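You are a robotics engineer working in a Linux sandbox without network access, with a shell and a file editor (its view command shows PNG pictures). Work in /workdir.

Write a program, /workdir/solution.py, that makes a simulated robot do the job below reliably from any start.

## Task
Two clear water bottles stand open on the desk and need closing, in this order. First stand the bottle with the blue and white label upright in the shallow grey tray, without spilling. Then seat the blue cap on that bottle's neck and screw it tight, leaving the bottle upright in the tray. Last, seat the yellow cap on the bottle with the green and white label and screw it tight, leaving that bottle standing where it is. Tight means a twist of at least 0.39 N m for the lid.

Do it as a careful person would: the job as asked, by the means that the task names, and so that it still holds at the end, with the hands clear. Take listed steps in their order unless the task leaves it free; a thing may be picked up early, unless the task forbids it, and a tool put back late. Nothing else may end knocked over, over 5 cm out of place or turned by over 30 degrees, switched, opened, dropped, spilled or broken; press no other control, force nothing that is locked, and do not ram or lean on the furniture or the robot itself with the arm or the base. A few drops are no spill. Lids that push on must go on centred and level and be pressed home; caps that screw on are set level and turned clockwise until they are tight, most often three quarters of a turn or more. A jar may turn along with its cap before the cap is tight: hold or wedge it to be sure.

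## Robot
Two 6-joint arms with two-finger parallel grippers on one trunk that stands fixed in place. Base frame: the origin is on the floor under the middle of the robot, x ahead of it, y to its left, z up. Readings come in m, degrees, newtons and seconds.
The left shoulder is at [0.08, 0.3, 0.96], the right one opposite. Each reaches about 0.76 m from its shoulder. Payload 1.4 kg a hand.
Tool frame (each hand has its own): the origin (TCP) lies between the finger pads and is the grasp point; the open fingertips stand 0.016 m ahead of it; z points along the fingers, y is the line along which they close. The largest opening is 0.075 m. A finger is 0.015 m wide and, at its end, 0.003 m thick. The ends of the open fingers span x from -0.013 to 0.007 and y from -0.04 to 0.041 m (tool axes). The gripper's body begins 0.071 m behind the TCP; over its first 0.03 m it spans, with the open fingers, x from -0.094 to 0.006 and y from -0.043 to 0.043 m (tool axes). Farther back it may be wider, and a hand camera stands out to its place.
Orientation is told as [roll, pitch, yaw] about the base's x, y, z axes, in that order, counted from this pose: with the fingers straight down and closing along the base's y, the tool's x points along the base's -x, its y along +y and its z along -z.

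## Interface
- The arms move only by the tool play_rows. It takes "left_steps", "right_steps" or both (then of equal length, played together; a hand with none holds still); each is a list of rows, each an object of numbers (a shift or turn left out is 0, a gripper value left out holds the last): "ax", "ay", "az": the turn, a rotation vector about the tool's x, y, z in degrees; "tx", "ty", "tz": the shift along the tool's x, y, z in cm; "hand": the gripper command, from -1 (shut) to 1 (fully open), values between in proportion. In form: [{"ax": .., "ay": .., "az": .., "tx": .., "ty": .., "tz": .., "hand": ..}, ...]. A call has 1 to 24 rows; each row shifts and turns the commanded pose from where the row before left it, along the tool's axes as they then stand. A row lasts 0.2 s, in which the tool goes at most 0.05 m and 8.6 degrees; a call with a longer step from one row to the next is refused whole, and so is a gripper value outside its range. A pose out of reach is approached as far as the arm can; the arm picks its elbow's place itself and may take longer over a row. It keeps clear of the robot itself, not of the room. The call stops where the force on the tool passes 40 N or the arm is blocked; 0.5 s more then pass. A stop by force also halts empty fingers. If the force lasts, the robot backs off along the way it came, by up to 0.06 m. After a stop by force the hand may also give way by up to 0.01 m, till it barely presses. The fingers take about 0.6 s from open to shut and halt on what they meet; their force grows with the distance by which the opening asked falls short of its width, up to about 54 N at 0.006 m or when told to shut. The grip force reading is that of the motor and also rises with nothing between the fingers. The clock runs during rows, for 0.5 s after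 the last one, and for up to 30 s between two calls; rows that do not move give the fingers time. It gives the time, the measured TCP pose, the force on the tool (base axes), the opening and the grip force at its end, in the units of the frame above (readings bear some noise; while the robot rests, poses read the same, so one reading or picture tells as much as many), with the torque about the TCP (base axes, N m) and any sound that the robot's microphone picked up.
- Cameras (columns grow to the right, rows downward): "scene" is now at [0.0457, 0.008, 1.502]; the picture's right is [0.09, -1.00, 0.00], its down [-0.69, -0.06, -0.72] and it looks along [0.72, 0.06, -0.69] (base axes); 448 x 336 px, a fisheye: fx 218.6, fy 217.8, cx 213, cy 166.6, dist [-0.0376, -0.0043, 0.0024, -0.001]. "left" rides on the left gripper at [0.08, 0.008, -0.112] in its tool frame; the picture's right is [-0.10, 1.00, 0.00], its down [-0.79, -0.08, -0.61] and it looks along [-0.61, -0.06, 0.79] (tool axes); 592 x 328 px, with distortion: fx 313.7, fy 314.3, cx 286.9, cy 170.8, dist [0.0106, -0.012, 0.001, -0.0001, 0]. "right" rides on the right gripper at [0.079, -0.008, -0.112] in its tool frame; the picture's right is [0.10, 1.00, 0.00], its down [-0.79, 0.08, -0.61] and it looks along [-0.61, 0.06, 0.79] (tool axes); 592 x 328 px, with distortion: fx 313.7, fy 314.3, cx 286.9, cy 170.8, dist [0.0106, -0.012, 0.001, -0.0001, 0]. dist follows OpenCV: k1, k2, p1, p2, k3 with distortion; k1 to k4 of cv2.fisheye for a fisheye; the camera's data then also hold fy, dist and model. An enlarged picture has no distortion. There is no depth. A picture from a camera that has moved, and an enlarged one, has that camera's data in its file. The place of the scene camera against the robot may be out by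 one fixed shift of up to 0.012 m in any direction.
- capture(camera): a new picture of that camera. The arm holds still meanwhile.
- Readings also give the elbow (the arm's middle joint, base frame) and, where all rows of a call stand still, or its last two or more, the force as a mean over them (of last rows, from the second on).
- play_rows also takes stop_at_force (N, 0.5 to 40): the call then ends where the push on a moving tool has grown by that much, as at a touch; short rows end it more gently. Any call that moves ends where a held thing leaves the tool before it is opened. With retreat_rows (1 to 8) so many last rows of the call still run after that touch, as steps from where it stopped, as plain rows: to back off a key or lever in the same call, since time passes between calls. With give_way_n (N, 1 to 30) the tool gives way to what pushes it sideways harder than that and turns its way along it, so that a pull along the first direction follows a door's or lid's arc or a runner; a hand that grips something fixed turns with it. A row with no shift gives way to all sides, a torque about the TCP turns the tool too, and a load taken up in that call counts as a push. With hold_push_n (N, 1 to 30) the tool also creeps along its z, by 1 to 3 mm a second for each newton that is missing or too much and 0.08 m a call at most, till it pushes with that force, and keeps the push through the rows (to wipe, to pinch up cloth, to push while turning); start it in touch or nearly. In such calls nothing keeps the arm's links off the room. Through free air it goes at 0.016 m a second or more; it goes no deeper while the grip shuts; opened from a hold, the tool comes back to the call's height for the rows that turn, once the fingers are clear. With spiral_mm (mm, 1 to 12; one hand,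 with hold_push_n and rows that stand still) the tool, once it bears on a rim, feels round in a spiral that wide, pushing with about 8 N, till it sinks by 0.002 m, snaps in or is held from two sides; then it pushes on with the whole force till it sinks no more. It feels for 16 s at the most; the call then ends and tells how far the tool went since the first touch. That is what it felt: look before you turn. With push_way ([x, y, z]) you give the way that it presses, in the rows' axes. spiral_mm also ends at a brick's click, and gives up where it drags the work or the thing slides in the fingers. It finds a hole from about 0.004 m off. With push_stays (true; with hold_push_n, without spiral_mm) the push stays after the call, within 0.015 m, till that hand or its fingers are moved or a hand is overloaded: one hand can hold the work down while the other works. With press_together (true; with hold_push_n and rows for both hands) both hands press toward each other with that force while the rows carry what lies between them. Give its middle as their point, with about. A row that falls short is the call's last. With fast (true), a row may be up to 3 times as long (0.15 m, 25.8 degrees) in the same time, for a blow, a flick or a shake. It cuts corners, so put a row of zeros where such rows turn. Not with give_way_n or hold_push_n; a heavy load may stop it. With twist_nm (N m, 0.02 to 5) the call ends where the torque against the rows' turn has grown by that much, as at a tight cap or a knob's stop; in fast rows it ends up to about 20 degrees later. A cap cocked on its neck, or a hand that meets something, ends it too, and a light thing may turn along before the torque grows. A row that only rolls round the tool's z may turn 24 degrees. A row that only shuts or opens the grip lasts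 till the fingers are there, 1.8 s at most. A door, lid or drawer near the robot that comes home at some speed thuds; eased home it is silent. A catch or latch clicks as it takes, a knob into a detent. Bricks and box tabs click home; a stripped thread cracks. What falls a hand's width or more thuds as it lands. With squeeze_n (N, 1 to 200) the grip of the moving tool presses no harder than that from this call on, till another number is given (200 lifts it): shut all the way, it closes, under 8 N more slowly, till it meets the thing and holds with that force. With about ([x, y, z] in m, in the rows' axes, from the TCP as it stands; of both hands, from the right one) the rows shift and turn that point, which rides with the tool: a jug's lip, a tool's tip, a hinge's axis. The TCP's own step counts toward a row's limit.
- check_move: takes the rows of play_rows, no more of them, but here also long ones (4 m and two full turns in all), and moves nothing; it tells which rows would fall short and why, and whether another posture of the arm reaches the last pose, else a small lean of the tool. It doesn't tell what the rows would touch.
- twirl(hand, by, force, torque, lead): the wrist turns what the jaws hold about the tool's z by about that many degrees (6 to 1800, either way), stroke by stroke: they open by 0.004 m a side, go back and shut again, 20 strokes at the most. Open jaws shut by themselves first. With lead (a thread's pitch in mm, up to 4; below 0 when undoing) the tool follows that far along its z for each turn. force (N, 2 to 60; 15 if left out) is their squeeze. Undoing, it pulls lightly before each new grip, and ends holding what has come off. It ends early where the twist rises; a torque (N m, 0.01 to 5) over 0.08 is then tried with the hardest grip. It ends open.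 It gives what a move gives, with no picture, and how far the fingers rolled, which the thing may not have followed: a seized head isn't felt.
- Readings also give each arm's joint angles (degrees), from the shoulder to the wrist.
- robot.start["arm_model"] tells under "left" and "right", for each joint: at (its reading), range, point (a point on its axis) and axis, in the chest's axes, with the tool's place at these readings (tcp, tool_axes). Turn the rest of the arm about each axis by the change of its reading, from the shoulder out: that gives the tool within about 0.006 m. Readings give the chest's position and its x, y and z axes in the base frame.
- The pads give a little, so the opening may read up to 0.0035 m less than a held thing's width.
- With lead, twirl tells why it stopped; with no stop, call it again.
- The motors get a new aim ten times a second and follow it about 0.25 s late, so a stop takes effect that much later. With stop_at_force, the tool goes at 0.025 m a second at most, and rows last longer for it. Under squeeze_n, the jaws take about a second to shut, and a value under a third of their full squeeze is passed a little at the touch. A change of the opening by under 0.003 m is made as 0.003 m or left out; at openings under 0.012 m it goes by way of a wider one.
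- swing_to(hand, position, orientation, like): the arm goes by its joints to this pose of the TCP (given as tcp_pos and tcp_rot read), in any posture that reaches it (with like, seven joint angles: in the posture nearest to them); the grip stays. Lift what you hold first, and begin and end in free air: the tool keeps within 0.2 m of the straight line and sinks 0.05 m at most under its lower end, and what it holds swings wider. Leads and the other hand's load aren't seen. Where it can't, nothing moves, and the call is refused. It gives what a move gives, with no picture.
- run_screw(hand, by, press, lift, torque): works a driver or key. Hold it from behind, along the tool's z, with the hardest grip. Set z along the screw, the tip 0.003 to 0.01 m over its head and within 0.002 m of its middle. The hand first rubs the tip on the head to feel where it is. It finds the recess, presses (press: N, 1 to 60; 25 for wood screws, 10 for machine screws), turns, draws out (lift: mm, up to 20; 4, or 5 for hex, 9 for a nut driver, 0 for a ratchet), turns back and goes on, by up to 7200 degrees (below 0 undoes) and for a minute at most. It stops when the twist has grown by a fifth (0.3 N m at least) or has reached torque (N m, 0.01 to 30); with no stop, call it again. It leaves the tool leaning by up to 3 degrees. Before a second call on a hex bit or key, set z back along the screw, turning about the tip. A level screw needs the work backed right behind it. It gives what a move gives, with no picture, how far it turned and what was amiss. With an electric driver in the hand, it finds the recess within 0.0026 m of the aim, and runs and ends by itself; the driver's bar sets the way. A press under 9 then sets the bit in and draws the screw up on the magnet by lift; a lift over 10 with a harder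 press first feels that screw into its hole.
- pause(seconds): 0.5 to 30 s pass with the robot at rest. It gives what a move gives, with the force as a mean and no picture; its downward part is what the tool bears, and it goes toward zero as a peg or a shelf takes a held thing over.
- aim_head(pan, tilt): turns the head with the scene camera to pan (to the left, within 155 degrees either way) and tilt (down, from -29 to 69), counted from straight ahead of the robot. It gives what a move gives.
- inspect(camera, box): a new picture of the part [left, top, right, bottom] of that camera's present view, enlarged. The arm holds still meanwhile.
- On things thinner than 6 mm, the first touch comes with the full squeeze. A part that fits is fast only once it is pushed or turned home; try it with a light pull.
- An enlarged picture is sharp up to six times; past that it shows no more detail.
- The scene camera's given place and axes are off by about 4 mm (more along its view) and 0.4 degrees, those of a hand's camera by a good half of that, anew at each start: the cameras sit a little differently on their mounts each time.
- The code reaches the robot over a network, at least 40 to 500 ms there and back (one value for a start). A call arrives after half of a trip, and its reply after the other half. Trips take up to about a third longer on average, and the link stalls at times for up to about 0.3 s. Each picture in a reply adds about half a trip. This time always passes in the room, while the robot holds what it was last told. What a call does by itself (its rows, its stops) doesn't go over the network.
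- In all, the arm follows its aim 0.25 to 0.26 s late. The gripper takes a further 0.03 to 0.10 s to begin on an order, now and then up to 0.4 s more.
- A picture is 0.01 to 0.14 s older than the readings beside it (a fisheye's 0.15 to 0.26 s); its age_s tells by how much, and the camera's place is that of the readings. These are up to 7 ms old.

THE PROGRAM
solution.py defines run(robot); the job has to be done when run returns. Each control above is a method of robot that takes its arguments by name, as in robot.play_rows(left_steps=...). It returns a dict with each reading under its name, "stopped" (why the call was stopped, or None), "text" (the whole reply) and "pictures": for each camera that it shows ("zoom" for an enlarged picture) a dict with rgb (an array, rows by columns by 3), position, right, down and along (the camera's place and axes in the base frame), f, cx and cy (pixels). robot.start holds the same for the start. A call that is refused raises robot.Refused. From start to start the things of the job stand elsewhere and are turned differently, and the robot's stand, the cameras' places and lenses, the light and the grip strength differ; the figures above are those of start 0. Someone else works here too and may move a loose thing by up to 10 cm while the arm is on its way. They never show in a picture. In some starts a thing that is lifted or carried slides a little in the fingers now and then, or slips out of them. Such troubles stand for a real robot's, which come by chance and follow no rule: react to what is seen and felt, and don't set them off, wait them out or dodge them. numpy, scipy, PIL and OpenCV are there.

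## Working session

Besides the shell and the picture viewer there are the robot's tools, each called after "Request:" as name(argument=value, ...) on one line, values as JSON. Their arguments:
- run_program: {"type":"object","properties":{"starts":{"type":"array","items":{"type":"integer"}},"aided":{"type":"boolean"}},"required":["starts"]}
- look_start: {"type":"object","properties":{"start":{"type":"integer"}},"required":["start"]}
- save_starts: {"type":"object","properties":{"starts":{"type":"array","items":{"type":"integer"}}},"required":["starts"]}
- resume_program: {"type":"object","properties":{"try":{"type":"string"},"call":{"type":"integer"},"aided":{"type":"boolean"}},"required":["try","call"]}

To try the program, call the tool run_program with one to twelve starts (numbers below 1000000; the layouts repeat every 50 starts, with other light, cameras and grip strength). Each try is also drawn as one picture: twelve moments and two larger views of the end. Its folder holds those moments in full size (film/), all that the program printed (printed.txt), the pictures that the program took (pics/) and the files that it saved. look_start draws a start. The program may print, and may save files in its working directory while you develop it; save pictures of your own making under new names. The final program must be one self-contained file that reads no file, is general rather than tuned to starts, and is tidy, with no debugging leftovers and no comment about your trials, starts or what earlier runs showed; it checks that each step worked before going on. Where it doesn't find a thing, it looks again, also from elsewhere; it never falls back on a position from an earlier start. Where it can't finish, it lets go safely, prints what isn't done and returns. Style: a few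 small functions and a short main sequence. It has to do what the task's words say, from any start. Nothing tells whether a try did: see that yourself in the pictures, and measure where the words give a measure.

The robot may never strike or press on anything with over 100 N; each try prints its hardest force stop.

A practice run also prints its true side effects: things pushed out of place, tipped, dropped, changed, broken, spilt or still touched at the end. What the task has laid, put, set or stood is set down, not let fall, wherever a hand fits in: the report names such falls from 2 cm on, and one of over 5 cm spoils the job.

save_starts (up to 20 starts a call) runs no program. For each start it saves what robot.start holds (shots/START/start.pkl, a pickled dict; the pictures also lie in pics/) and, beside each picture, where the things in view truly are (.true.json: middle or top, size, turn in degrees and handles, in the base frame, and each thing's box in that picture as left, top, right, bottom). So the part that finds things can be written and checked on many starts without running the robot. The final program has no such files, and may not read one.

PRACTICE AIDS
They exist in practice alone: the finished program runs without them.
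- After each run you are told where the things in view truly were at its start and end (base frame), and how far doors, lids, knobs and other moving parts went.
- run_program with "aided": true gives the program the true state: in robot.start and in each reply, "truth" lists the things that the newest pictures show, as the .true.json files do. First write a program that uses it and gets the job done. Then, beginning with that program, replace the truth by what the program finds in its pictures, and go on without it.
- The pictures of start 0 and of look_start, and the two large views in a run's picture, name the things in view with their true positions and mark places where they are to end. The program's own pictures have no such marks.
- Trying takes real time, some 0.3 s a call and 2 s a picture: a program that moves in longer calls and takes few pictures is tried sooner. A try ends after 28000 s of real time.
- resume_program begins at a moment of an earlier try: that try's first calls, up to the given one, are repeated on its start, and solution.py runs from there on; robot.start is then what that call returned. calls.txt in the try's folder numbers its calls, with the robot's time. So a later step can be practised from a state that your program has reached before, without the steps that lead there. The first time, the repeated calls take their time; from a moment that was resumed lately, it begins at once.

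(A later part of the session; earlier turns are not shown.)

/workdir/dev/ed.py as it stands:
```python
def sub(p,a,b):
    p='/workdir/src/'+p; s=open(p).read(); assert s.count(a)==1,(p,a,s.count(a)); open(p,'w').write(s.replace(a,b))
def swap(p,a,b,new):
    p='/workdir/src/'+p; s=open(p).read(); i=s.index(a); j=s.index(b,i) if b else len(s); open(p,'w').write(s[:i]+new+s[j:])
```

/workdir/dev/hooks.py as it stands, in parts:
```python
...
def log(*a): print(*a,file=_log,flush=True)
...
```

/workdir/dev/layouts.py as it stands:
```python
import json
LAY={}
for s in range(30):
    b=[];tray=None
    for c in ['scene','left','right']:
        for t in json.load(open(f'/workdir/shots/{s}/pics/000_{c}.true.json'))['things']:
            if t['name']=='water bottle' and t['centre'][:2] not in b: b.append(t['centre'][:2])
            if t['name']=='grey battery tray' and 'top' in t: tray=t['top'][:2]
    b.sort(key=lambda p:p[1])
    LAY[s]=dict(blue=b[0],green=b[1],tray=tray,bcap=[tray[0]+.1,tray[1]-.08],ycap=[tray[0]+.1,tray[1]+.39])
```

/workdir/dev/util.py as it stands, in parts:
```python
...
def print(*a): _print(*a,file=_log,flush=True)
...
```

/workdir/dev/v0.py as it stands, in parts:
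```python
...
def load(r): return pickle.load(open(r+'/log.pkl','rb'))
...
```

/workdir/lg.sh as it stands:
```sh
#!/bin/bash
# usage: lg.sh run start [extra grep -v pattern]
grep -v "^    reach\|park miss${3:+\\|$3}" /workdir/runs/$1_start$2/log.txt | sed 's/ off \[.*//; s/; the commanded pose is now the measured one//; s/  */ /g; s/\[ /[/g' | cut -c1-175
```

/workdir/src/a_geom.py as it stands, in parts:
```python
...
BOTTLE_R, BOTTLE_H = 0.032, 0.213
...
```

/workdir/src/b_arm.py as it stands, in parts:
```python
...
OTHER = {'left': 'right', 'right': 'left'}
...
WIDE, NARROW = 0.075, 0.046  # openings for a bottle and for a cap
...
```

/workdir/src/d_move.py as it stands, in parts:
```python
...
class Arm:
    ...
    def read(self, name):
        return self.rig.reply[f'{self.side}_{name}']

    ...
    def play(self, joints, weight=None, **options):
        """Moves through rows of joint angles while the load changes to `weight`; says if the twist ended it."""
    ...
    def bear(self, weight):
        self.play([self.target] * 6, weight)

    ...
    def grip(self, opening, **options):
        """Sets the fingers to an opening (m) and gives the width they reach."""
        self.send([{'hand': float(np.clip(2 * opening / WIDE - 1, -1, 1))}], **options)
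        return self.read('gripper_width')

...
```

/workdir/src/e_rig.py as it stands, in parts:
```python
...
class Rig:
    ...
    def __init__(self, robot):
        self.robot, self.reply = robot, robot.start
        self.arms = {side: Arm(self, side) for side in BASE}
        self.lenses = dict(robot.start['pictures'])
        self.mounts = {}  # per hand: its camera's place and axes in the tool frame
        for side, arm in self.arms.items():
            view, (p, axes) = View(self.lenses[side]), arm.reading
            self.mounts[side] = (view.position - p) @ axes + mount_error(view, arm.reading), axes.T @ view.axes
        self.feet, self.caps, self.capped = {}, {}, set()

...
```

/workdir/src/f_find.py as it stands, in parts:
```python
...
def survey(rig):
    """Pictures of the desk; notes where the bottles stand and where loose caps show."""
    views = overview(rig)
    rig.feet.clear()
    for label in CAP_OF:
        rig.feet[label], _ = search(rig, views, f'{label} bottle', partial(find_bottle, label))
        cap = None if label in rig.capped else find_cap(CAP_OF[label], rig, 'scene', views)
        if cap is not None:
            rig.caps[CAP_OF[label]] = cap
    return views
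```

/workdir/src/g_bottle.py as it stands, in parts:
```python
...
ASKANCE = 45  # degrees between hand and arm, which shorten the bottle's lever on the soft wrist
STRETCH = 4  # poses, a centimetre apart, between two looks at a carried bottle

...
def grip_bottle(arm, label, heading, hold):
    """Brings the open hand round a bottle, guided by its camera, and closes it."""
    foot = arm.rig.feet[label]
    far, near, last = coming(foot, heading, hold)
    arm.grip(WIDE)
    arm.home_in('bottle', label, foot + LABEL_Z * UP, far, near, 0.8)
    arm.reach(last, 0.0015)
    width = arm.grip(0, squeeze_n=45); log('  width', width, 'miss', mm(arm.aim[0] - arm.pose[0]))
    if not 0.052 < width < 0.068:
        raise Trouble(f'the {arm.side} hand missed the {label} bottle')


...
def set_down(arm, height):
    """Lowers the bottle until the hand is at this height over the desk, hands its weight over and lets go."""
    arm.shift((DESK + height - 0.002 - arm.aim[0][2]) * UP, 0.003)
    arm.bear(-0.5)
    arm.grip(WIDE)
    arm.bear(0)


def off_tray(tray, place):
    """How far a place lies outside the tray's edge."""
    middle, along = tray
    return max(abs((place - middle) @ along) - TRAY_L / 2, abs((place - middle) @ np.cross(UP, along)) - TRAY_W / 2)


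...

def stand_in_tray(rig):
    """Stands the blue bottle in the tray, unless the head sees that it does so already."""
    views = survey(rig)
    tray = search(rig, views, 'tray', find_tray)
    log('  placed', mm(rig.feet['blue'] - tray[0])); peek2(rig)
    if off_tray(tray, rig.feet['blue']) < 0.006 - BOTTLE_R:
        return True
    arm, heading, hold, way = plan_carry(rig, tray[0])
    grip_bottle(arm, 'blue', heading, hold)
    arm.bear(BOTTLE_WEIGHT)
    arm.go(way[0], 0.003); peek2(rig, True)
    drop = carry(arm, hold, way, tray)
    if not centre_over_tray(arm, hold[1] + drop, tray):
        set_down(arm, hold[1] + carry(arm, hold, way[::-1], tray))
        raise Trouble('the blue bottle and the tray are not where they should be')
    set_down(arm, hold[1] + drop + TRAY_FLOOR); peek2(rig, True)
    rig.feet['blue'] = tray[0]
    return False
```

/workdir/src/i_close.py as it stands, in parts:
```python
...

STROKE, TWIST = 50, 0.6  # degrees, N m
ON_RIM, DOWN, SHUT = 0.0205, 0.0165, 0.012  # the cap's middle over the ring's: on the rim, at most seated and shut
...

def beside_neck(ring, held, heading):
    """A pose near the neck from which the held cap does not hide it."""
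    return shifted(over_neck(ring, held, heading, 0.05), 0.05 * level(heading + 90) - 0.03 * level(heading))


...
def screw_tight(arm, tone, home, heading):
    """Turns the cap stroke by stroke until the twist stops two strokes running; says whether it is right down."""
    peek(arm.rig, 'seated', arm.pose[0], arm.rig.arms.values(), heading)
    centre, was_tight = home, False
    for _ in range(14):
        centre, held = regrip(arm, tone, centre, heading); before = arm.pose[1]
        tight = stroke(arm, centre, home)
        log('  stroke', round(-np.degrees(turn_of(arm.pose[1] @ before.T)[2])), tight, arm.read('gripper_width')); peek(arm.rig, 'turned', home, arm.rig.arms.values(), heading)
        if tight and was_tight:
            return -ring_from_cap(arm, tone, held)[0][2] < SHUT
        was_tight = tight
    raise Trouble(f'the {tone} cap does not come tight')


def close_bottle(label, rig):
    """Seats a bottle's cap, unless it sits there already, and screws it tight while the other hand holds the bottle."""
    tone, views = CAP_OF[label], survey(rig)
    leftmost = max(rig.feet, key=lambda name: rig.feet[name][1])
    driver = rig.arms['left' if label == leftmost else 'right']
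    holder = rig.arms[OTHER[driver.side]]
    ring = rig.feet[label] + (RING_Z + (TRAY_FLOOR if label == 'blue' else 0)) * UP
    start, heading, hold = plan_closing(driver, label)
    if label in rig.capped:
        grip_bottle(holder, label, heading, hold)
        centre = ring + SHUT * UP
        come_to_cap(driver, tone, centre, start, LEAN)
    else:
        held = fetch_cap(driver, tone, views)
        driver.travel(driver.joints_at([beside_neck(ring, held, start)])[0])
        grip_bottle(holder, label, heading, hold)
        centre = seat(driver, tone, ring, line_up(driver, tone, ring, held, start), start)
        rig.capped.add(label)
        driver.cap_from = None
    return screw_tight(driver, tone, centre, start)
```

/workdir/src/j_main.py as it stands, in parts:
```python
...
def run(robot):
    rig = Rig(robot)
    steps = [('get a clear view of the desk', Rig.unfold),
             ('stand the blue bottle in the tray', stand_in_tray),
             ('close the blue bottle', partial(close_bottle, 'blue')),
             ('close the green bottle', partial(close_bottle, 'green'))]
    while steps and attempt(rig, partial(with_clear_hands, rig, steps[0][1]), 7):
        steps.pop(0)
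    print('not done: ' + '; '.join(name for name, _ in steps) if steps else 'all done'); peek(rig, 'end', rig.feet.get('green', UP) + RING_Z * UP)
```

```bash
cd /workdir; python3 - <<'E'
exec(open('dev/v0.py').read())
L=load('runs/036_start21')
for e in L:
    if e['n']>180 and e['n']<240 or e['n'] in (107,110): print(e['n'],e['tag'],e['cam'],e['pic']['rgb'].shape, [(t['centre'],t['tilt']) for t in e['truth'] if t['name'] in('water bottle','grey battery tray') and 'centre' in t and t['centre'][1]<0])
E
cat dev/pick.py
```

```text
107 align/see/zoom left (328, 592, 3) [([0.483, -0.16, 0.87], 0), ([0.48, -0.16, 0.766], 0)]
110 align/see/zoom left (328, 592, 3) [([0.483, -0.16, 0.87], 0), ([0.48, -0.16, 0.766], 0)]
182 peek turned scene (448, 448, 3) [([0.477, -0.169, 0.872], 5), ([0.48, -0.172, 0.766], 0)]
183 screw_tight/ring_from_cap/zoom right (328, 592, 3) [([0.477, -0.169, 0.872], 5), ([0.48, -0.172, 0.766], 0)]
194 survey/overview/zoom scene (448, 448, 3) [([0.479, -0.169, 0.872], 4), ([0.48, -0.172, 0.766], 0)]
195 survey/overview/zoom scene (448, 448, 3) [([0.479, -0.169, 0.872], 4), ([0.48, -0.172, 0.766], 0)]
196 survey/overview/zoom scene (448, 448, 3) [([0.479, -0.169, 0.872], 4), ([0.48, -0.172, 0.766], 0)]
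197 search/find_bottle/zoom scene (448, 448, 3) [([0.479, -0.169, 0.872], 4), ([0.48, -0.172, 0.766], 0)]
198 search/find_bottle/zoom scene (448, 448, 3) [([0.479, -0.169, 0.872], 4), ([0.48, -0.172, 0.766], 0)]
199 search/find_bottle/zoom scene (448, 448, 3) [([0.479, -0.169, 0.872], 4), ([0.48, -0.172, 0.766], 0)]
200 survey/find_cap/zoom scene (448, 448, 3) [([0.479, -0.169, 0.872], 4), ([0.48, -0.172, 0.766], 0)]
201 survey/find_cap/zoom scene (448, 448, 3) [([0.479, -0.169, 0.872], 4), ([0.48, -0.172, 0.766], 0)]
202 survey/find_cap/zoom scene (448, 448, 3) [([0.479, -0.169, 0.872], 4), ([0.48, -0.172, 0.766], 0)]
203 search/find_cap/zoom scene (448, 448, 3) [([0.479, -0.169, 0.872], 4), ([0.48, -0.172, 0.766], 0)]
204 search/find_cap/zoom scene (448, 448, 3) [([0.479, -0.169, 0.872], 4), ([0.48, -0.172, 0.766], 0)]
205 search/find_cap/zoom scene (448, 448, 3) [([0.479, -0.169, 0.872], 4), ([0.48, -0.172, 0.766], 0)]
208 align/see/zoom left (328, 592, 3) [([0.479, -0.169, 0.872], 4), ([0.48, -0.172, 0.766], 0)]
209 look_from/overview/zoom left (328, 592, 3) [([0.479, -0.169, 0.872], 4), ([0.48, -0.172, 0.766], 0)]
210 look_from/overview/zoom left (328, 592, 3) [([0.479, -0.169, 0.872], 4), ([0.48, -0.172, 0.766], 0)]
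211 look_from/overview/zoom left (328, 592, 3) [([0.479, -0.169, 0.872], 4), ([0.48, -0.172, 0.766], 0)]
212 look_from/find_cap/zoom left (328, 592, 3) [([0.479, -0.169, 0.872], 4), ([0.48, -0.172, 0.766], 0)]
218 align/see/zoom left (328, 592, 3) [([0.479, -0.169, 0.872], 4), ([0.48, -0.172, 0.766], 0)]
221 align/see/zoom left (328, 592, 3) [([0.479, -0.169, 0.872], 4), ([0.48, -0.172, 0.766], 0)]
231 take_cap/see/zoom left (328, 592, 3) [([0.479, -0.169, 0.872], 4), ([0.48, -0.172, 0.766], 0)]
239 align/see/zoom right (328, 592, 3) [([0.479, -0.169, 0.872], 4), ([0.48, -0.172, 0.766], 0)]
# usage: pick.py run:idx,idx ... -> m.png
exec(open('/workdir/dev/v0.py').read())
ims=[]; W=400
for a in sys.argv[1:]:
    if a.isdigit(): W=int(a); continue
    r,ns=a.split(':'); L=load(glob.glob('/workdir/runs/'+r)[0])
    for n in ns.split(','):
        e=[e for e in L if e['n']==int(n)][0]; im=e['pic']['rgb'][:,:,::-1]; im=cv2.resize(im,None,fx=W/im.shape[1],fy=W/im.shape[1],interpolation=cv2.INTER_AREA)
        cv2.putText(im,f'{r[-7:]}:{n}',(3,14),0,.45,(0,255,255),1); ims.append(im)
sheet(ims,min(len(ims),1600//W))
```

```bash
cd /workdir; python3 dev/pick.py 036_start21:197,110,107 520; grep -n "find blue\|find tray\|find cap" runs/036_start21/log.txt | cut -c1-150; ./lg.sh 036 17 "stops so far\|route\|find" | head -32
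```

```text
7:  find blue [580.3 100.1 849.5] [0.1 0.1] [0.4  0.52 0.37 0.71 0.56]
8:  find cap blue [ 580.5 -248.7  766.2] [0.75 0.89 0.72]
11:  find cap yellow [726.1  74.2 766.2] [0.42 0.04 0.4 ]
12:  find cap yellow [778.4 100.2 766.2] [0.1  0.45 0.21]
13:  find cap yellow [780.8  70.2 766.2] [0.06 0.17 0.21]
14:  find tray [ 480.5 -167.7  760. ] [ 1.    -0.007  0.   ] [0.94 0.86 0.85 0.94]
40:  find blue [ 482.7 -166.7  849.5] [ 0.4 -0.3] [0.31 0.49 0.31 0.71 0.47]
41:  find cap blue [ 581.3 -248.7  766.2] [0.39 0.8  0.33]
44:  find cap yellow [725.7  74.9 766.2] [0.33 0.05 0.23]
45:  find cap yellow [716.7 127.8 766.2] [-0.    0.45  0.1 ]
46:  find cap yellow [777.4  70.1 766.2] [0.08 0.29 0.16]
47:  find tray [ 480.4 -167.7  760. ] [ 1.    -0.009  0.   ] [0.35 0.87 0.85 0.59]
50:  find blue [ 482.7 -166.7  849.5] [ 0.4 -0.3] [0.31 0.49 0.31 0.71 0.47]
51:  find cap blue [ 581.3 -248.7  766.2] [0.4  0.8  0.33]
54:  find cap yellow [725.8  74.9 766.2] [0.34 0.05 0.23]
55:  find cap yellow [716.9 127.8 766.2] [-0.    0.45  0.11]
56:  find cap yellow [777.6  69.6 766.2] [0.09 0.31 0.14]
132:  find blue [ 479.4 -178.1  849.5] [1.4 3.7] [0.3  0.51 0.3  0.78 0.66]
135:  find cap yellow [725.6  75.  766.2] [0.33 0.05 0.23]
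136:  find cap yellow [716.9 127.8 766.2] [-0.    0.45  0.11]
137:  find cap yellow [783.   70.  766.2] [0.06 0.14 0.24]
139:  find cap yellow [726.2  74.9 766.2] [0.36 0.04 0.23]
140:  find cap yellow [716.9 127.8 766.2] [-0.    0.45  0.11]
141:  find cap yellow [781.3  70.  766.2] [0.06 0.17 0.21]
145:  find cap yellow [577.9 227.5 766.2] [0.57 0.83 0.38]
mount [-0.1 -0.3 -3.8] [0.47]
mount [1.5 2.5 -1.6] [0.56]
 placed [107.4 174. 0. ]
 PEEK bottle-tray [110. 171. 100.] tilt 0 [0.76, 0.973]
carry plan 0.0467 right 45.0 (75, 0.1) [0. 0. 0.]
 see bottle [20] [-6.3 -4.9 -3.1] [-0.3 -1.1] [0.45 0.73 0.53 0.23 0.3 ] tool [-10.7 7. 94.1]
 see bottle [23] [2.2 1. -2. ] [0.1 0.1] [0.37 0.69 0.52 0.21 0.31] tool [-2.4 -1.7 57.3]
 width 0.0619 miss [-2.8 -1.1 -1.1]
 PEEK bottle-tray [105. 171. 119.] tilt 1 [0.778, 0.992]
 slide 1.0 0.55 miss [0.2 -0.7 2.4] 0.0619
 slide 1.0 0.52 miss [0.9 -0.2 1.4] 0.0619
 slide 1.0 0.56 miss [0.4 -0.1 1. ] 0.0619
 slide 1.5 0.59 miss [-0.2 0.2 0.6] 0.0619
 slide 1.5 0.61 miss [2.1 -1. -2.4] 0.0619
 slide 8.5 0.61 miss [0.5 -2.1 -2.1] 0.0615
 slide 8.5 0.62 miss [0.3 -0.7 -2.8] 0.0615
 over: tray [0.8 0.1 0. ] [0.5 0.91 0.86 0.48] bottle [-8.7 -1.4 -2.9] [4. -4.1] [0.01 0.02 0.63 0.64 0.42]
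 PEEK bottle-tray [-1. -7. 129.] tilt 2 [0.787, 1.003]
 slide 8.5 0.62 miss [0.3 -0.6 -2.8] 0.0615
 slide 8.0 0.57 miss [1.3 -1. 0.8] 0.0615
 slide 8.0 0.54 miss [1.8 -0.9 0.5] 0.0615
 slide 8.0 0.57 miss [1.3 -0.4 0. ] 0.0615
 slide 8.0 0.5 miss [0.4 0.5 0.1] 0.0615
 slide 8.5 0.54 miss [0.9 -1.1 -0.6] 0.0615
 slide 8.0 0.54 miss [1.2 -0.6 -0.7] 0.0615
TROUBLE the blue bottle and the tray are not where they should be
 placed [102.8 177. 0. ]
 PEEK bottle-tray [106. 174. 100.] tilt 0 [0.76, 0.973]
carry plan 0.0467 right 45.0 (75, 0.1) [0. 0. 0.]
 see bottle [77] [-6. -4.2 -2.7] [-0.2 -1.4] [0.45 0.71 0.52 0.22 0.28] tool [-11.8 6.9 95.2]
 see bottle [79] [2.4 0.1 -2.4] [0.1 0.1] [0.37 0.7 0.5 0.17 0.35] tool [-3.2 -3.2 56.6]
 width 0.0615 miss [-3.1 0.7 -0.5]
```

View /workdir/m.png

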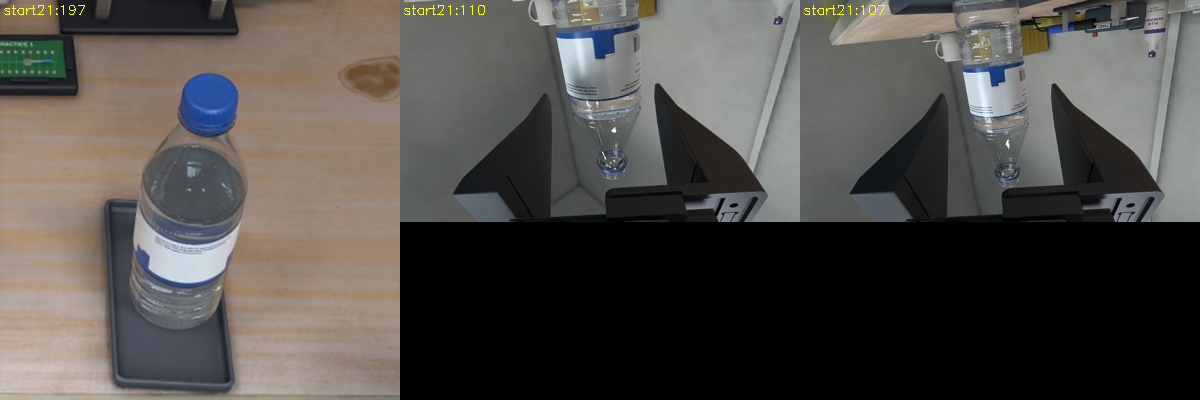

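```bash
cd /workdir; for d in runs/03[56]_start*; do echo -n "${d##*start}: "; grep "find blue" $d/log.txt | sed 's/  */ /g; s/\[ /[/g' | awk -F'[][]' '{printf "(%s) ", $4}'; echo -n " | peaks:"; grep "PEEK turned\|PEEK seated" $d/log.txt | sed 's/  */ /g; s/\[ /[/g' | awk '{gsub(/\]/,"",$7); printf " %s/%s", $7,$9}'; echo; done | sed 's/\.\//\//g' | cut -c1-220; python3 - <<'E'
exec(open('dev/v0.py').read())
L=load('runs/036_start17')
print([(e['n'],e['tag']) for e in L if 'centre' in e['tag']])
E
```

```text
1: (-0.3 -0.1) (0.3 -0.3) (0.2 -0.3) (0.6 -0.5)  | peaks: 871/1 871/1 871/1 871/1 871/1 871/1 871/1 867/2 867/1 867/2 867/2 867/2 867/1 867/1
13: (0.2 0.3) (0.1 0.1) (0.4 -0.2) (0.4 -0.2) (0.8 -0.3)  | peaks: 871/1 871/1 871/0 871/0 871/1 871/1 871/1 867/3 867/2 867/2 867/2 867/2 867/1 867/1
50: (-0. -0.5) (0.5 -0.4) (0.5 -0.4) (0.8 -0.5)  | peaks: 873/3 871/2 871/3 871/3 871/3 872/4 872/4 867/3 868/3 868/3 868/3 868/3 868/3 868/3
54: (0.5 0.2) (0.5 -0.4) (0.5 -0.4) (0.8 -0.6)  | peaks: 871/1 871/1 871/1 871/1 871/1 871/1 871/1 867/1 867/1 867/2 867/1 867/1 867/1 867/0
6: (0.1 0.2) (0.3 -0.1) (0.3 -0. ) (0.6 -0.3)  | peaks: 871/2 871/2 871/1 871/1 871/1 871/2 871/3 867/2 867/3 868/3 868/3 868/3 868/3 867/3
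9: (0.5 0. ) (0.5 0.1) (0.5 0.1) (0.6 -0.1) (0.6 -0.1) (1.1 -0.4)  | peaks: 871/2 871/1 871/1 871/1 871/1 871/1 871/0 867/2 867/3 867/3 867/3 868/3 867/2 867/2
10: (0. -0.1) (0.3 -0.3) (0.3 -0.3) (0.7 -0.5)  | peaks: 874/1 871/1 871/1 871/1 871/1 870/0 871/1 867/1 867/1 867/1 867/1 867/1 867/1 867/1
11: (-0.8 0.2) (-0.8 0. ) (-0.4 0.1) (-0.4 0.1) (-0. 0.)  | peaks: 871/2 871/2 871/2 871/2 871/1 871/2 871/2 867/1 867/0 867/0 867/0 867/0 867/0 867/0
14: (-0.5 0.1) (-0.1 0. ) (-0.1 0. ) (0.1 -0. )  | peaks: 871/1 871/1 871/1 871/1 871/1 871/1 871/1 867/1 867/1 867/1 867/1 867/1 867/0 867/1
15: (-0.2 0.2) (0.1 0.1) (0.1 0.1) (0.5 0. )  | peaks: 871/1 871/0 871/0 871/0 871/1 870/0 871/0 867/2 867/2 867/2 867/2 867/2 867/2 867/2
17: (0.4 0.2) (0.4 0.2) (0.9 -0.1) (0.9 -0.1) (1.2 -0.5)  | peaks: 870/0 871/1 871/0 870/0 871/1 871/1 871/1 867/2 867/2 867/2 867/2 867/1 867/1 867/1
19: (0.3 0.4) (0.7 0.1) (0.7 0.1) (1. -0.2)  | peaks: 871/1 871/1 871/1 871/1 871/1 871/1 871/2 867/1 867/2 867/2 867/2 867/2 867/2 867/2
2: (0.3 -0.4) (0.6 -0.7) (0.6 -0.7) (1. -0.8)  | peaks: 874/1 874/1 874/2 874/1 874/2 873/2 873/3 867/2 868/3 868/3 868/3 868/3 868/3 868/3
20: (0.4 0.2) (0.6 -0.4) (0.6 -0.4) (1. -0.6)  | peaks: 871/1 871/1 871/1 871/1 871/1 871/1 871/1 867/2 867/2 867/2 867/2 867/2 867/2 867/2
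21: (0.1 0.1) (0.4 -0.3) (0.4 -0.3) (1.4 3.7)  | peaks: 874/1 873/2 873/2 873/2 873/3 872/4 872/5 867/1 867/2 867/2 867/1 867/1 867/1 867/1
23: (0.3 0. ) (0.4 -0.1) (0.4 -0.2) (0.9 -0.3)  | peaks: 871/2 871/2 871/2 871/2 871/2 872/4 872/4 867/3 867/3 867/3 867/3 867/3 867/2 867/2
24: (0.6 -0.2) (0.5 -0.2) (0.5 -0.6) (0.5 -0.5) (1. -0.6)  | peaks: 871/1 871/1 871/1 871/1 871/1 871/1 871/1 867/2 867/3 867/3 867/3 867/3 867/3 867/2
28: (0.3 0.4) (0.6 -0.1) (0.6 -0.1) (0.9 -0.3)  | peaks: 871/1 871/1 871/1 871/1 871/1 871/0 871/0 867/0 867/0 867/0 867/0 867/0 867/0 867/0
[(43, 'stand_in_tray/centre_over_tray/zoom'), (99, 'stand_in_tray/centre_over_tray/zoom')]
```

```bash
cd /workdir; python3 dev/pick.py 036_start17:43,99 600; grep -h "over: tray" runs/03[56]_start*/log.txt | sed 's/  */ /g; s/\[ /[/g' | cut -c12-140
```

```text
 [2.8 -0.6 0. ] [0.24 0.89 0.85 0.37] bottle [0.1 6.2 0.9] [0.2 -0.1] [0.21 0.32 0.46 0.76 0.48]
 [2.1 -0.5 0. ] [0.45 0.9 0.85 0.37] bottle [0.5 6. 1.1] [0.2 -0. ] [0.23 0.32 0.35 0.76 0.49]
 [0.5 -0.1 0. ] [0.51 0.77 0.8 0.4 ] bottle [-2.5 2.1 0.3] [-0.5 -1. ] [0.11 0.25 0.59 0.67 0.4 ]
 [0.5 -0.1 0. ] [0.54 0.8 0.81 0.45] bottle [-3.1 1.3 0.2] [-0.3 -0.1] [0.11 0.25 0.47 0.64 0.35]
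 [4.4 -1.3 0. ] [0.05 0.9 0.86 0.38] bottle [-0.8 6.3 0.3] [-0.7 -0.5] [0.22 0.23 0.35 0.78 0.53]
 [4.7 -1.2 0. ] [0.14 0.9 0.87 0.4 ] bottle [-0.4 6.6 0.5] [-0.2 -0.6] [0.22 0.24 0.28 0.77 0.52]
 [0.9 0. 0. ] [0.07 0.81 0.62 0.7 ] bottle [-1.5 -2.5 1.9] [2. -1.5] [0.23 0.19 0.31 0.79 0.57]
 [0.4 -0.4 0. ] [0.36 0.85 0.82 0.29] bottle [0.9 6.5 0.7] [-1.4 -1. ] [0.15 0.34 0.51 0.64 0.37]
 [0.4 -0.4 0. ] [0.55 0.84 0.82 0.4 ] bottle [0.8 6.6 0.6] [-0. -0.7] [0.17 0.38 0.5 0.67 0.38]
 [0.5 0.2 0. ] [0.41 0.86 0.86 0.39] bottle [0.9 3. 2. ] [-0.7 -0.7] [0.12 0.2 0.63 0.61 0.33]
 [0.4 0. 0. ] [0.45 0.85 0.86 0.44] bottle [1.4 1.7 2.7] [-0. -0.1] [0.14 0.19 0.6 0.6 0.31]
 [1.6 0. 0. ] [0.11 0.89 0.89 0.39] bottle [-1.6 4.4 0.7] [-0.2 -1. ] [0.12 0.2 0.57 0.75 0.47]
 [0.9 -0.2 0. ] [0.3 0.91 0.89 0.38] bottle [-2.1 3.8 0.4] [-0.1 -0.4] [0.14 0.18 0.43 0.74 0.44]
 [3.5 -0.6 0. ] [0.05 0.88 0.87 0.41] bottle [-1.7 1.3 1.1] [-0.7 0.3] [0.17 0.22 0.66 0.77 0.55]
 [1.9 0. 0. ] [0.13 0.86 0.89 0.29] bottle [-2.7 4.7 -0.2] [-1. 0.5] [0.21 0.23 0.57 0.76 0.49]
 [1.6 0.1 0. ] [0.3 0.87 0.88 0.37] bottle [-2.3 4.7 0. ] [-0.7 0. ] [0.23 0.23 0.49 0.73 0.5 ]
 [3.4 -0.3 0. ] [0.05 0.86 0.86 0.47] bottle [1. 7.3 1.9] [-0.3 -0.1] [0.24 0.36 0.36 0.79 0.59]
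 [3.1 -0.2 0. ] [0.23 0.89 0.86 0.45] bottle [1.2 7. 2. ] [-0.1 -0.1] [0.26 0.36 0.34 0.78 0.57]
 [0.8 0.1 0. ] [0.5 0.91 0.86 0.48] bottle [-8.7 -1.4 -2.9] [4. -4.1] [0.01 0.02 0.63 0.64 0.42]
 [0.7 -0. 0. ] [0.46 0.92 0.86 0.27] bottle [-1.7 -2.9 2.1] [0.5 -0. ] [0.17 0.2 0.43 0.71 0.44]
 [0.1 0.3 0. ] [0.41 0.87 0.85 0.41] bottle [-1.6 3.2 0.5] [-0.1 -0.5] [0.21 0.28 0.52 0.69 0.39]
 [0.4 0.1 0. ] [0.36 0.85 0.85 0.37] bottle [-1.3 2.7 0.8] [-0.8 -0.2] [0.22 0.27 0.33 0.7 0.39]
 [-0. -0. 0.] [0.51 0.88 0.82 0.36] bottle [0.9 -2.6 4.1] [-0.5 -2.5] [0.19 0.22 0.2 0.73 0.46]
 [0.5 -0.1 0. ] [0.3 0.85 0.81 0.4 ] bottle [-1.5 7.3 -1.1] [0.3 -0.4] [0.19 0.22 0.25 0.72 0.48]
 [0.7 -0.2 0. ] [0.45 0.85 0.82 0.4 ] bottle [-1.3 6.8 -0.8] [0.2 -0.3] [0.2 0.2 0.24 0.71 0.48]
 [0.4 0.2 0. ] [0.37 0.86 0.84 0.34] bottle [-3.1 1.9 -0.2] [-0.2 -0.1] [0.23 0.21 0.39 0.73 0.48]
 [0.5 0.2 0. ] [0.25 0.89 0.89 0.37] bottle [-4.5 0.9 -0.4] [-1. -0.4] [0.19 0.23 0.7 0.63 0.26]
 [0.7 0. 0. ] [0.35 0.85 0.85 0.4 ] bottle [-2.1 0.7 0.9] [-0.4 -0.6] [0.18 0.25 0.52 0.69 0.42]
 [0.8 0.1 0. ] [0.16 0.87 0.87 0.55] bottle [-0.6 5.6 1. ] [0. 0.4] [0.26 0.12 0.36 0.74 0.48]
 [0.6 -0. 0. ] [0.19 0.84 0.87 0.5 ] bottle [-0.4 8.7 0.5] [-0.4 0. ] [0.23 0.16 0.35 0.74 0.46]
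 [0.7 0. 0. ] [0.34 0.86 0.87 0.43] bottle [0.7 7.6 1.4] [0.4 -0. ] [0.25 0.17 0.39 0.74 0.49]
```

View /workdir/m.png

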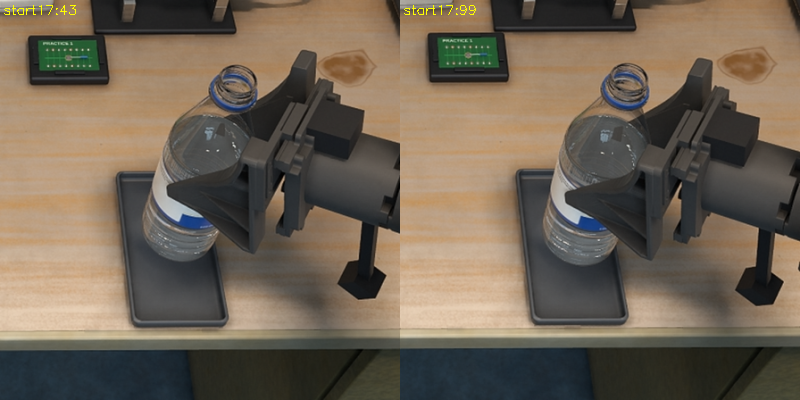

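```bash
cd /workdir; python3 - <<'E'
exec(open('/workdir/dev/ed.py').read())
sub('g_bottle.py','''    arm.grip(WIDE)
    arm.play([arm.target], 0.0)
''','''    arm.bear(0)
    arm.grip(WIDE)
''')
sub('g_bottle.py',"    if off_tray(tray, rig.feet['blue']) < 0.006 - BOTTLE_R:","    if off_tray(tray, rig.feet['blue']) < 0.006 - BOTTLE_R and rig.ups['blue'][2] > UPRIGHT:")
sub('g_bottle.py',"STRETCH = 4 ","UPRIGHT = np.cos(np.radians(2.5))\nSTRETCH = 4 ")
sub('g_bottle.py','def stand_in_tray(rig):\n    """Stands the blue bottle in the tray,','def stand_in_tray(rig):\n    """Stands the blue bottle upright in the tray,')
sub('f_find.py',"rig.feet[label], _ = search","rig.feet[label], rig.ups[label] = search")
sub('e_rig.py',"self.feet, self.caps, self.capped = {}, {}, set()","self.feet, self.ups, self.caps, self.capped = {}, {}, {}, set()")
sub('i_close.py',"STROKE, TWIST = 50, 0.6  # degrees, N m","STROKE, TWIST, HOLD_DOWN = 50, 0.6, 4.0  # degrees, N m, N")
sub('i_close.py',"""        was_tight = tight
""","""        if tight:
            arm.rig.arms[OTHER[arm.side]].bear(-HOLD_DOWN)  # the stop has ended its push
        was_tight = tight
""")
sub('i_close.py',"""        grip_bottle(holder, label, heading, hold)
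        centre = ring""","""        hold_down(holder, label, heading, hold)
        centre = ring""")
sub('i_close.py',"""        grip_bottle(holder, label, heading, hold)
        centre = seat""","""        hold_down(holder, label, heading, hold)
        centre = seat""")
sub('i_close.py',"def beside_neck(",'''def hold_down(arm, label, heading, hold):
    grip_bottle(arm, label, heading, hold)
    arm.bear(-HOLD_DOWN)


def beside_neck(''')
sub('j_main.py',"""             ('close the green""","""             ('leave the blue bottle upright in the tray', stand_in_tray),
             ('close the green""")
E
./mk.sh dev/s11.py; cat > dev/v24.py <<'E'
exec(open('/workdir/dev/v0.py').read())
for r in sorted(glob.glob('runs/0[23]*')):
    try: L=load(r)
    except Exception: continue
    first={}; out=[]
    for e in L:
        for t in e.get('truth') or []:
            if 'centre' not in t: continue
            c=np.array(t['centre']); key=t['name']
            if key in('lid','water bottle'): continue
            if key in first and np.linalg.norm(first[key]-c)>.02: out.append((e['n'],key,first[key],c)); first[key]=c
            first.setdefault(key,c)
    txt=open(r+'/log.txt').read()
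    import re
    big=[l.strip()[:60] for l in txt.split('\n') if l.strip().startswith('see ') and np.linalg.norm([float(x) for x in re.findall(r'\[([^\]]*)\]',l)[1].split()])>27]
    if out or big: print(r,out[:3],big[:3])
E
python3 dev/v24.py 2>&1 | cut -c1-300
```

```text
runs/021_start2 [(65, 'grey battery tray', array([ 0.48 , -0.21 ,  0.766]), array([ 0.468, -0.282,  0.766]))] []
runs/021_start3 [] ['see bottle [19] [ 14.3   0.2 -25.2] [3.4 0.3] [0.55 0.73 0.4']
runs/021_start5 [(56, 'grey battery tray', array([ 0.43 , -0.16 ,  0.766]), array([ 0.412, -0.209,  0.766])), (68, 'grey battery tray', array([ 0.412, -0.209,  0.766]), array([ 0.432, -0.379,  0.766]))] []
runs/022_start2 [] ['see label [48] [-1.3 -5.2 40.2] [ -5.  -12.2] [0.   0.08 0.8']
runs/022_start3 [] ['see bottle [19] [ 13.9  -0.2 -25.5] [3.5 0.4] [0.54 0.74 0.5']
runs/023_start1 [] ['see bottle [88] [-29.9   0.4 -54.4] [-7.9  0.6] [0.   0.01 0']
runs/024_start1 [(35, 'grey battery tray', array([ 0.43 , -0.16 ,  0.766]), array([ 0.414, -0.198,  0.766])), (37, 'grey battery tray', array([ 0.414, -0.198,  0.766]), array([ 0.401, -0.228,  0.766]))] []
runs/027_start0 [] ['see bottle [121] [-17.3 -18.4  35.1] [-4.7  3.9] [0.57 0.54 ']
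runs/027_start12 [] ['see bottle [23] [-20.4  -3.6  19.2] [-5.8 -1.5] [0.48 0.67 0', 'see bottle [52] [-21.2  -2.4  20.3] [-5.6 -1.5] [0.53 0.68 0', 'see bottle [276] [-21.6  -0.   22.1] [-5.3 -2.7] [0.71 0.68 ']
runs/027_start3 [] ['see bottle [21] [ 15.   -1.5 -25.5] [3.4 0.3] [0.53 0.72 0.5', 'see bottle [49] [ 13.8  -2.9 -26.6] [4.  0.6] [0.52 0.7  0.4', 'see bottle [81] [ 13.8  -2.4 -26.5] [3.8 0.5] [0.53 0.72 0.5']
runs/027_start6 [] ['see bottle [359] [-28.9  -4.7   7.7] [2.4 2.5] [0.23 0.32 0.', 'see bottle [396] [-28.6  -5.6   5.9] [2.7 2.2] [0.23 0.33 0.', 'see bottle [437] [-28.9  -4.8   7.5] [2.5 2.4] [0.23 0.27 0.']
runs/033_start9 [] ['see bottle [35] [ 15.6  -7.8 -21.8] [ 4.7 -0.8] [0.75 0.68 0']
runs/035_start50 [] ['see bottle [101] [ -5.2 -13.8  36.5] [-4.7  4.6] [0.49 0.45 ']
runs/036_start10 [] ['see bottle [89] [ 15.5 -22.7  14. ] [-7.   3.5] [0.34 0.7  0']
runs/036_start15 [] ['see bottle [86] [-10.   -2.8  25.8] [-3.1  3.2] [0.59 0.58 0']
runs/036_start19 [] ['see bottle [97] [-22.    0.5  32.8] [-0.4  6.8] [0.57 0.64 0']
```

```bash
cd /workdir; cat > dev/v24.py <<'E'
exec(open('/workdir/dev/v0.py').read()); exec(open('dev/layouts.py').read())
for r in sorted(glob.glob('runs/02[5-7]*')+glob.glob('runs/03[56]*')):
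    L=load(r); l=LAY[int(r.split('start')[1])%50]; out=[]
    for key,name,tag in(('blue','water bottle','see'),('green','water bottle',''),('bcap','lid',''),('ycap','lid',''),('tray','grey battery tray','')):
        p=np.array(l[key]); ds=[]
        for e in L:
            c=[np.linalg.norm(np.array(t['centre'][:2])-p) for t in e.get('truth') or [] if t['name']==name and 'centre' in t]
            if c and min(c)<.12: ds.append(round(min(c)*1000))
        out.append(f'{key} {ds[0]} {max(ds[:8])}')
    print(r[5:],out)
E
python3 dev/v24.py 2>&1 | cut -c1-200
```

```text
025_start1 ['blue 0 0', 'green 0 0', 'bcap 0 0', 'ycap 0 0', 'tray 0 0']
025_start18 ['blue 0 0', 'green 0 0', 'bcap 0 0', 'ycap 0 0', 'tray 0 0']
025_start5 ['blue 0 0', 'green 0 0', 'bcap 0 0', 'ycap 0 0', 'tray 0 0']
025_start7 ['blue 0 0', 'green 0 0', 'bcap 0 0', 'ycap 0 0', 'tray 0 0']
026_start18 ['blue 0 0', 'green 0 0', 'bcap 0 0', 'ycap 0 0', 'tray 0 0']
026_start4 ['blue 0 0', 'green 0 0', 'bcap 0 0', 'ycap 0 0', 'tray 0 0']
026_start5 ['blue 0 0', 'green 0 0', 'bcap 0 0', 'ycap 0 0', 'tray 0 0']
026_start7 ['blue 0 0', 'green 0 0', 'bcap 0 0', 'ycap 0 0', 'tray 0 0']
027_start0 ['blue 0 0', 'green 0 0', 'bcap 0 0', 'ycap 0 0', 'tray 0 0']
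027_start12 ['blue 0 0', 'green 0 0', 'bcap 0 0', 'ycap 0 0', 'tray 0 0']
027_start16 ['blue 0 0', 'green 0 0', 'bcap 0 0', 'ycap 0 0', 'tray 0 0']
027_start3 ['blue 0 0', 'green 0 0', 'bcap 0 0', 'ycap 0 0', 'tray 0 0']
027_start6 ['blue 0 0', 'green 0 0', 'bcap 0 0', 'ycap 0 0', 'tray 0 0']
027_start8 ['blue 0 0', 'green 0 0', 'bcap 0 0', 'ycap 0 0', 'tray 0 0']
035_start1 ['blue 0 0', 'green 0 0', 'bcap 0 0', 'ycap 0 0', 'tray 0 0']
035_start13 ['blue 0 0', 'green 0 0', 'bcap 0 0', 'ycap 0 0', 'tray 0 0']
035_start50 ['blue 0 0', 'green 0 0', 'bcap 0 0', 'ycap 0 0', 'tray 0 0']
035_start54 ['blue 0 0', 'green 0 0', 'bcap 0 0', 'ycap 0 0', 'tray 0 0']
035_start6 ['blue 0 0', 'green 0 0', 'bcap 0 0', 'ycap 0 0', 'tray 0 0']
035_start9 ['blue 0 0', 'green 0 0', 'bcap 0 0', 'ycap 0 0', 'tray 0 0']
036_start10 ['blue 0 0', 'green 0 0', 'bcap 0 0', 'ycap 0 0', 'tray 0 0']
036_start11 ['blue 0 0', 'green 0 0', 'bcap 0 0', 'ycap 0 0', 'tray 0 0']
036_start14 ['blue 0 0', 'green 0 0', 'bcap 0 0', 'ycap 0 0', 'tray 0 0']
036_start15 ['blue 0 0', 'green 0 0', 'bcap 0 0', 'ycap 0 0', 'tray 0 0']
036_start17 ['blue 0 0', 'green 0 0', 'bcap 0 0', 'ycap 0 0', 'tray 0 0']
036_start19 ['blue 0 0', 'green 0 0', 'bcap 0 0', 'ycap 0 0', 'tray 0 0']
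036_start2 ['blue 0 0', 'green 0 0', 'bcap 0 0', 'ycap 0 0', 'tray 0 0']
036_start20 ['blue 0 0', 'green 0 0', 'bcap 0 0', 'ycap 0 0', 'tray 0 0']
036_start21 ['blue 0 0', 'green 0 0', 'bcap 0 0', 'ycap 0 0', 'tray 0 0']
036_start23 ['blue 0 0', 'green 0 0', 'bcap 0 0', 'ycap 0 0', 'tray 0 0']
036_start24 ['blue 0 0', 'green 0 0', 'bcap 0 0', 'ycap 0 0', 'tray 0 0']
036_start28 ['blue 0 0', 'green 0 0', 'bcap 0 0', 'ycap 0 0', 'tray 0 0']
```

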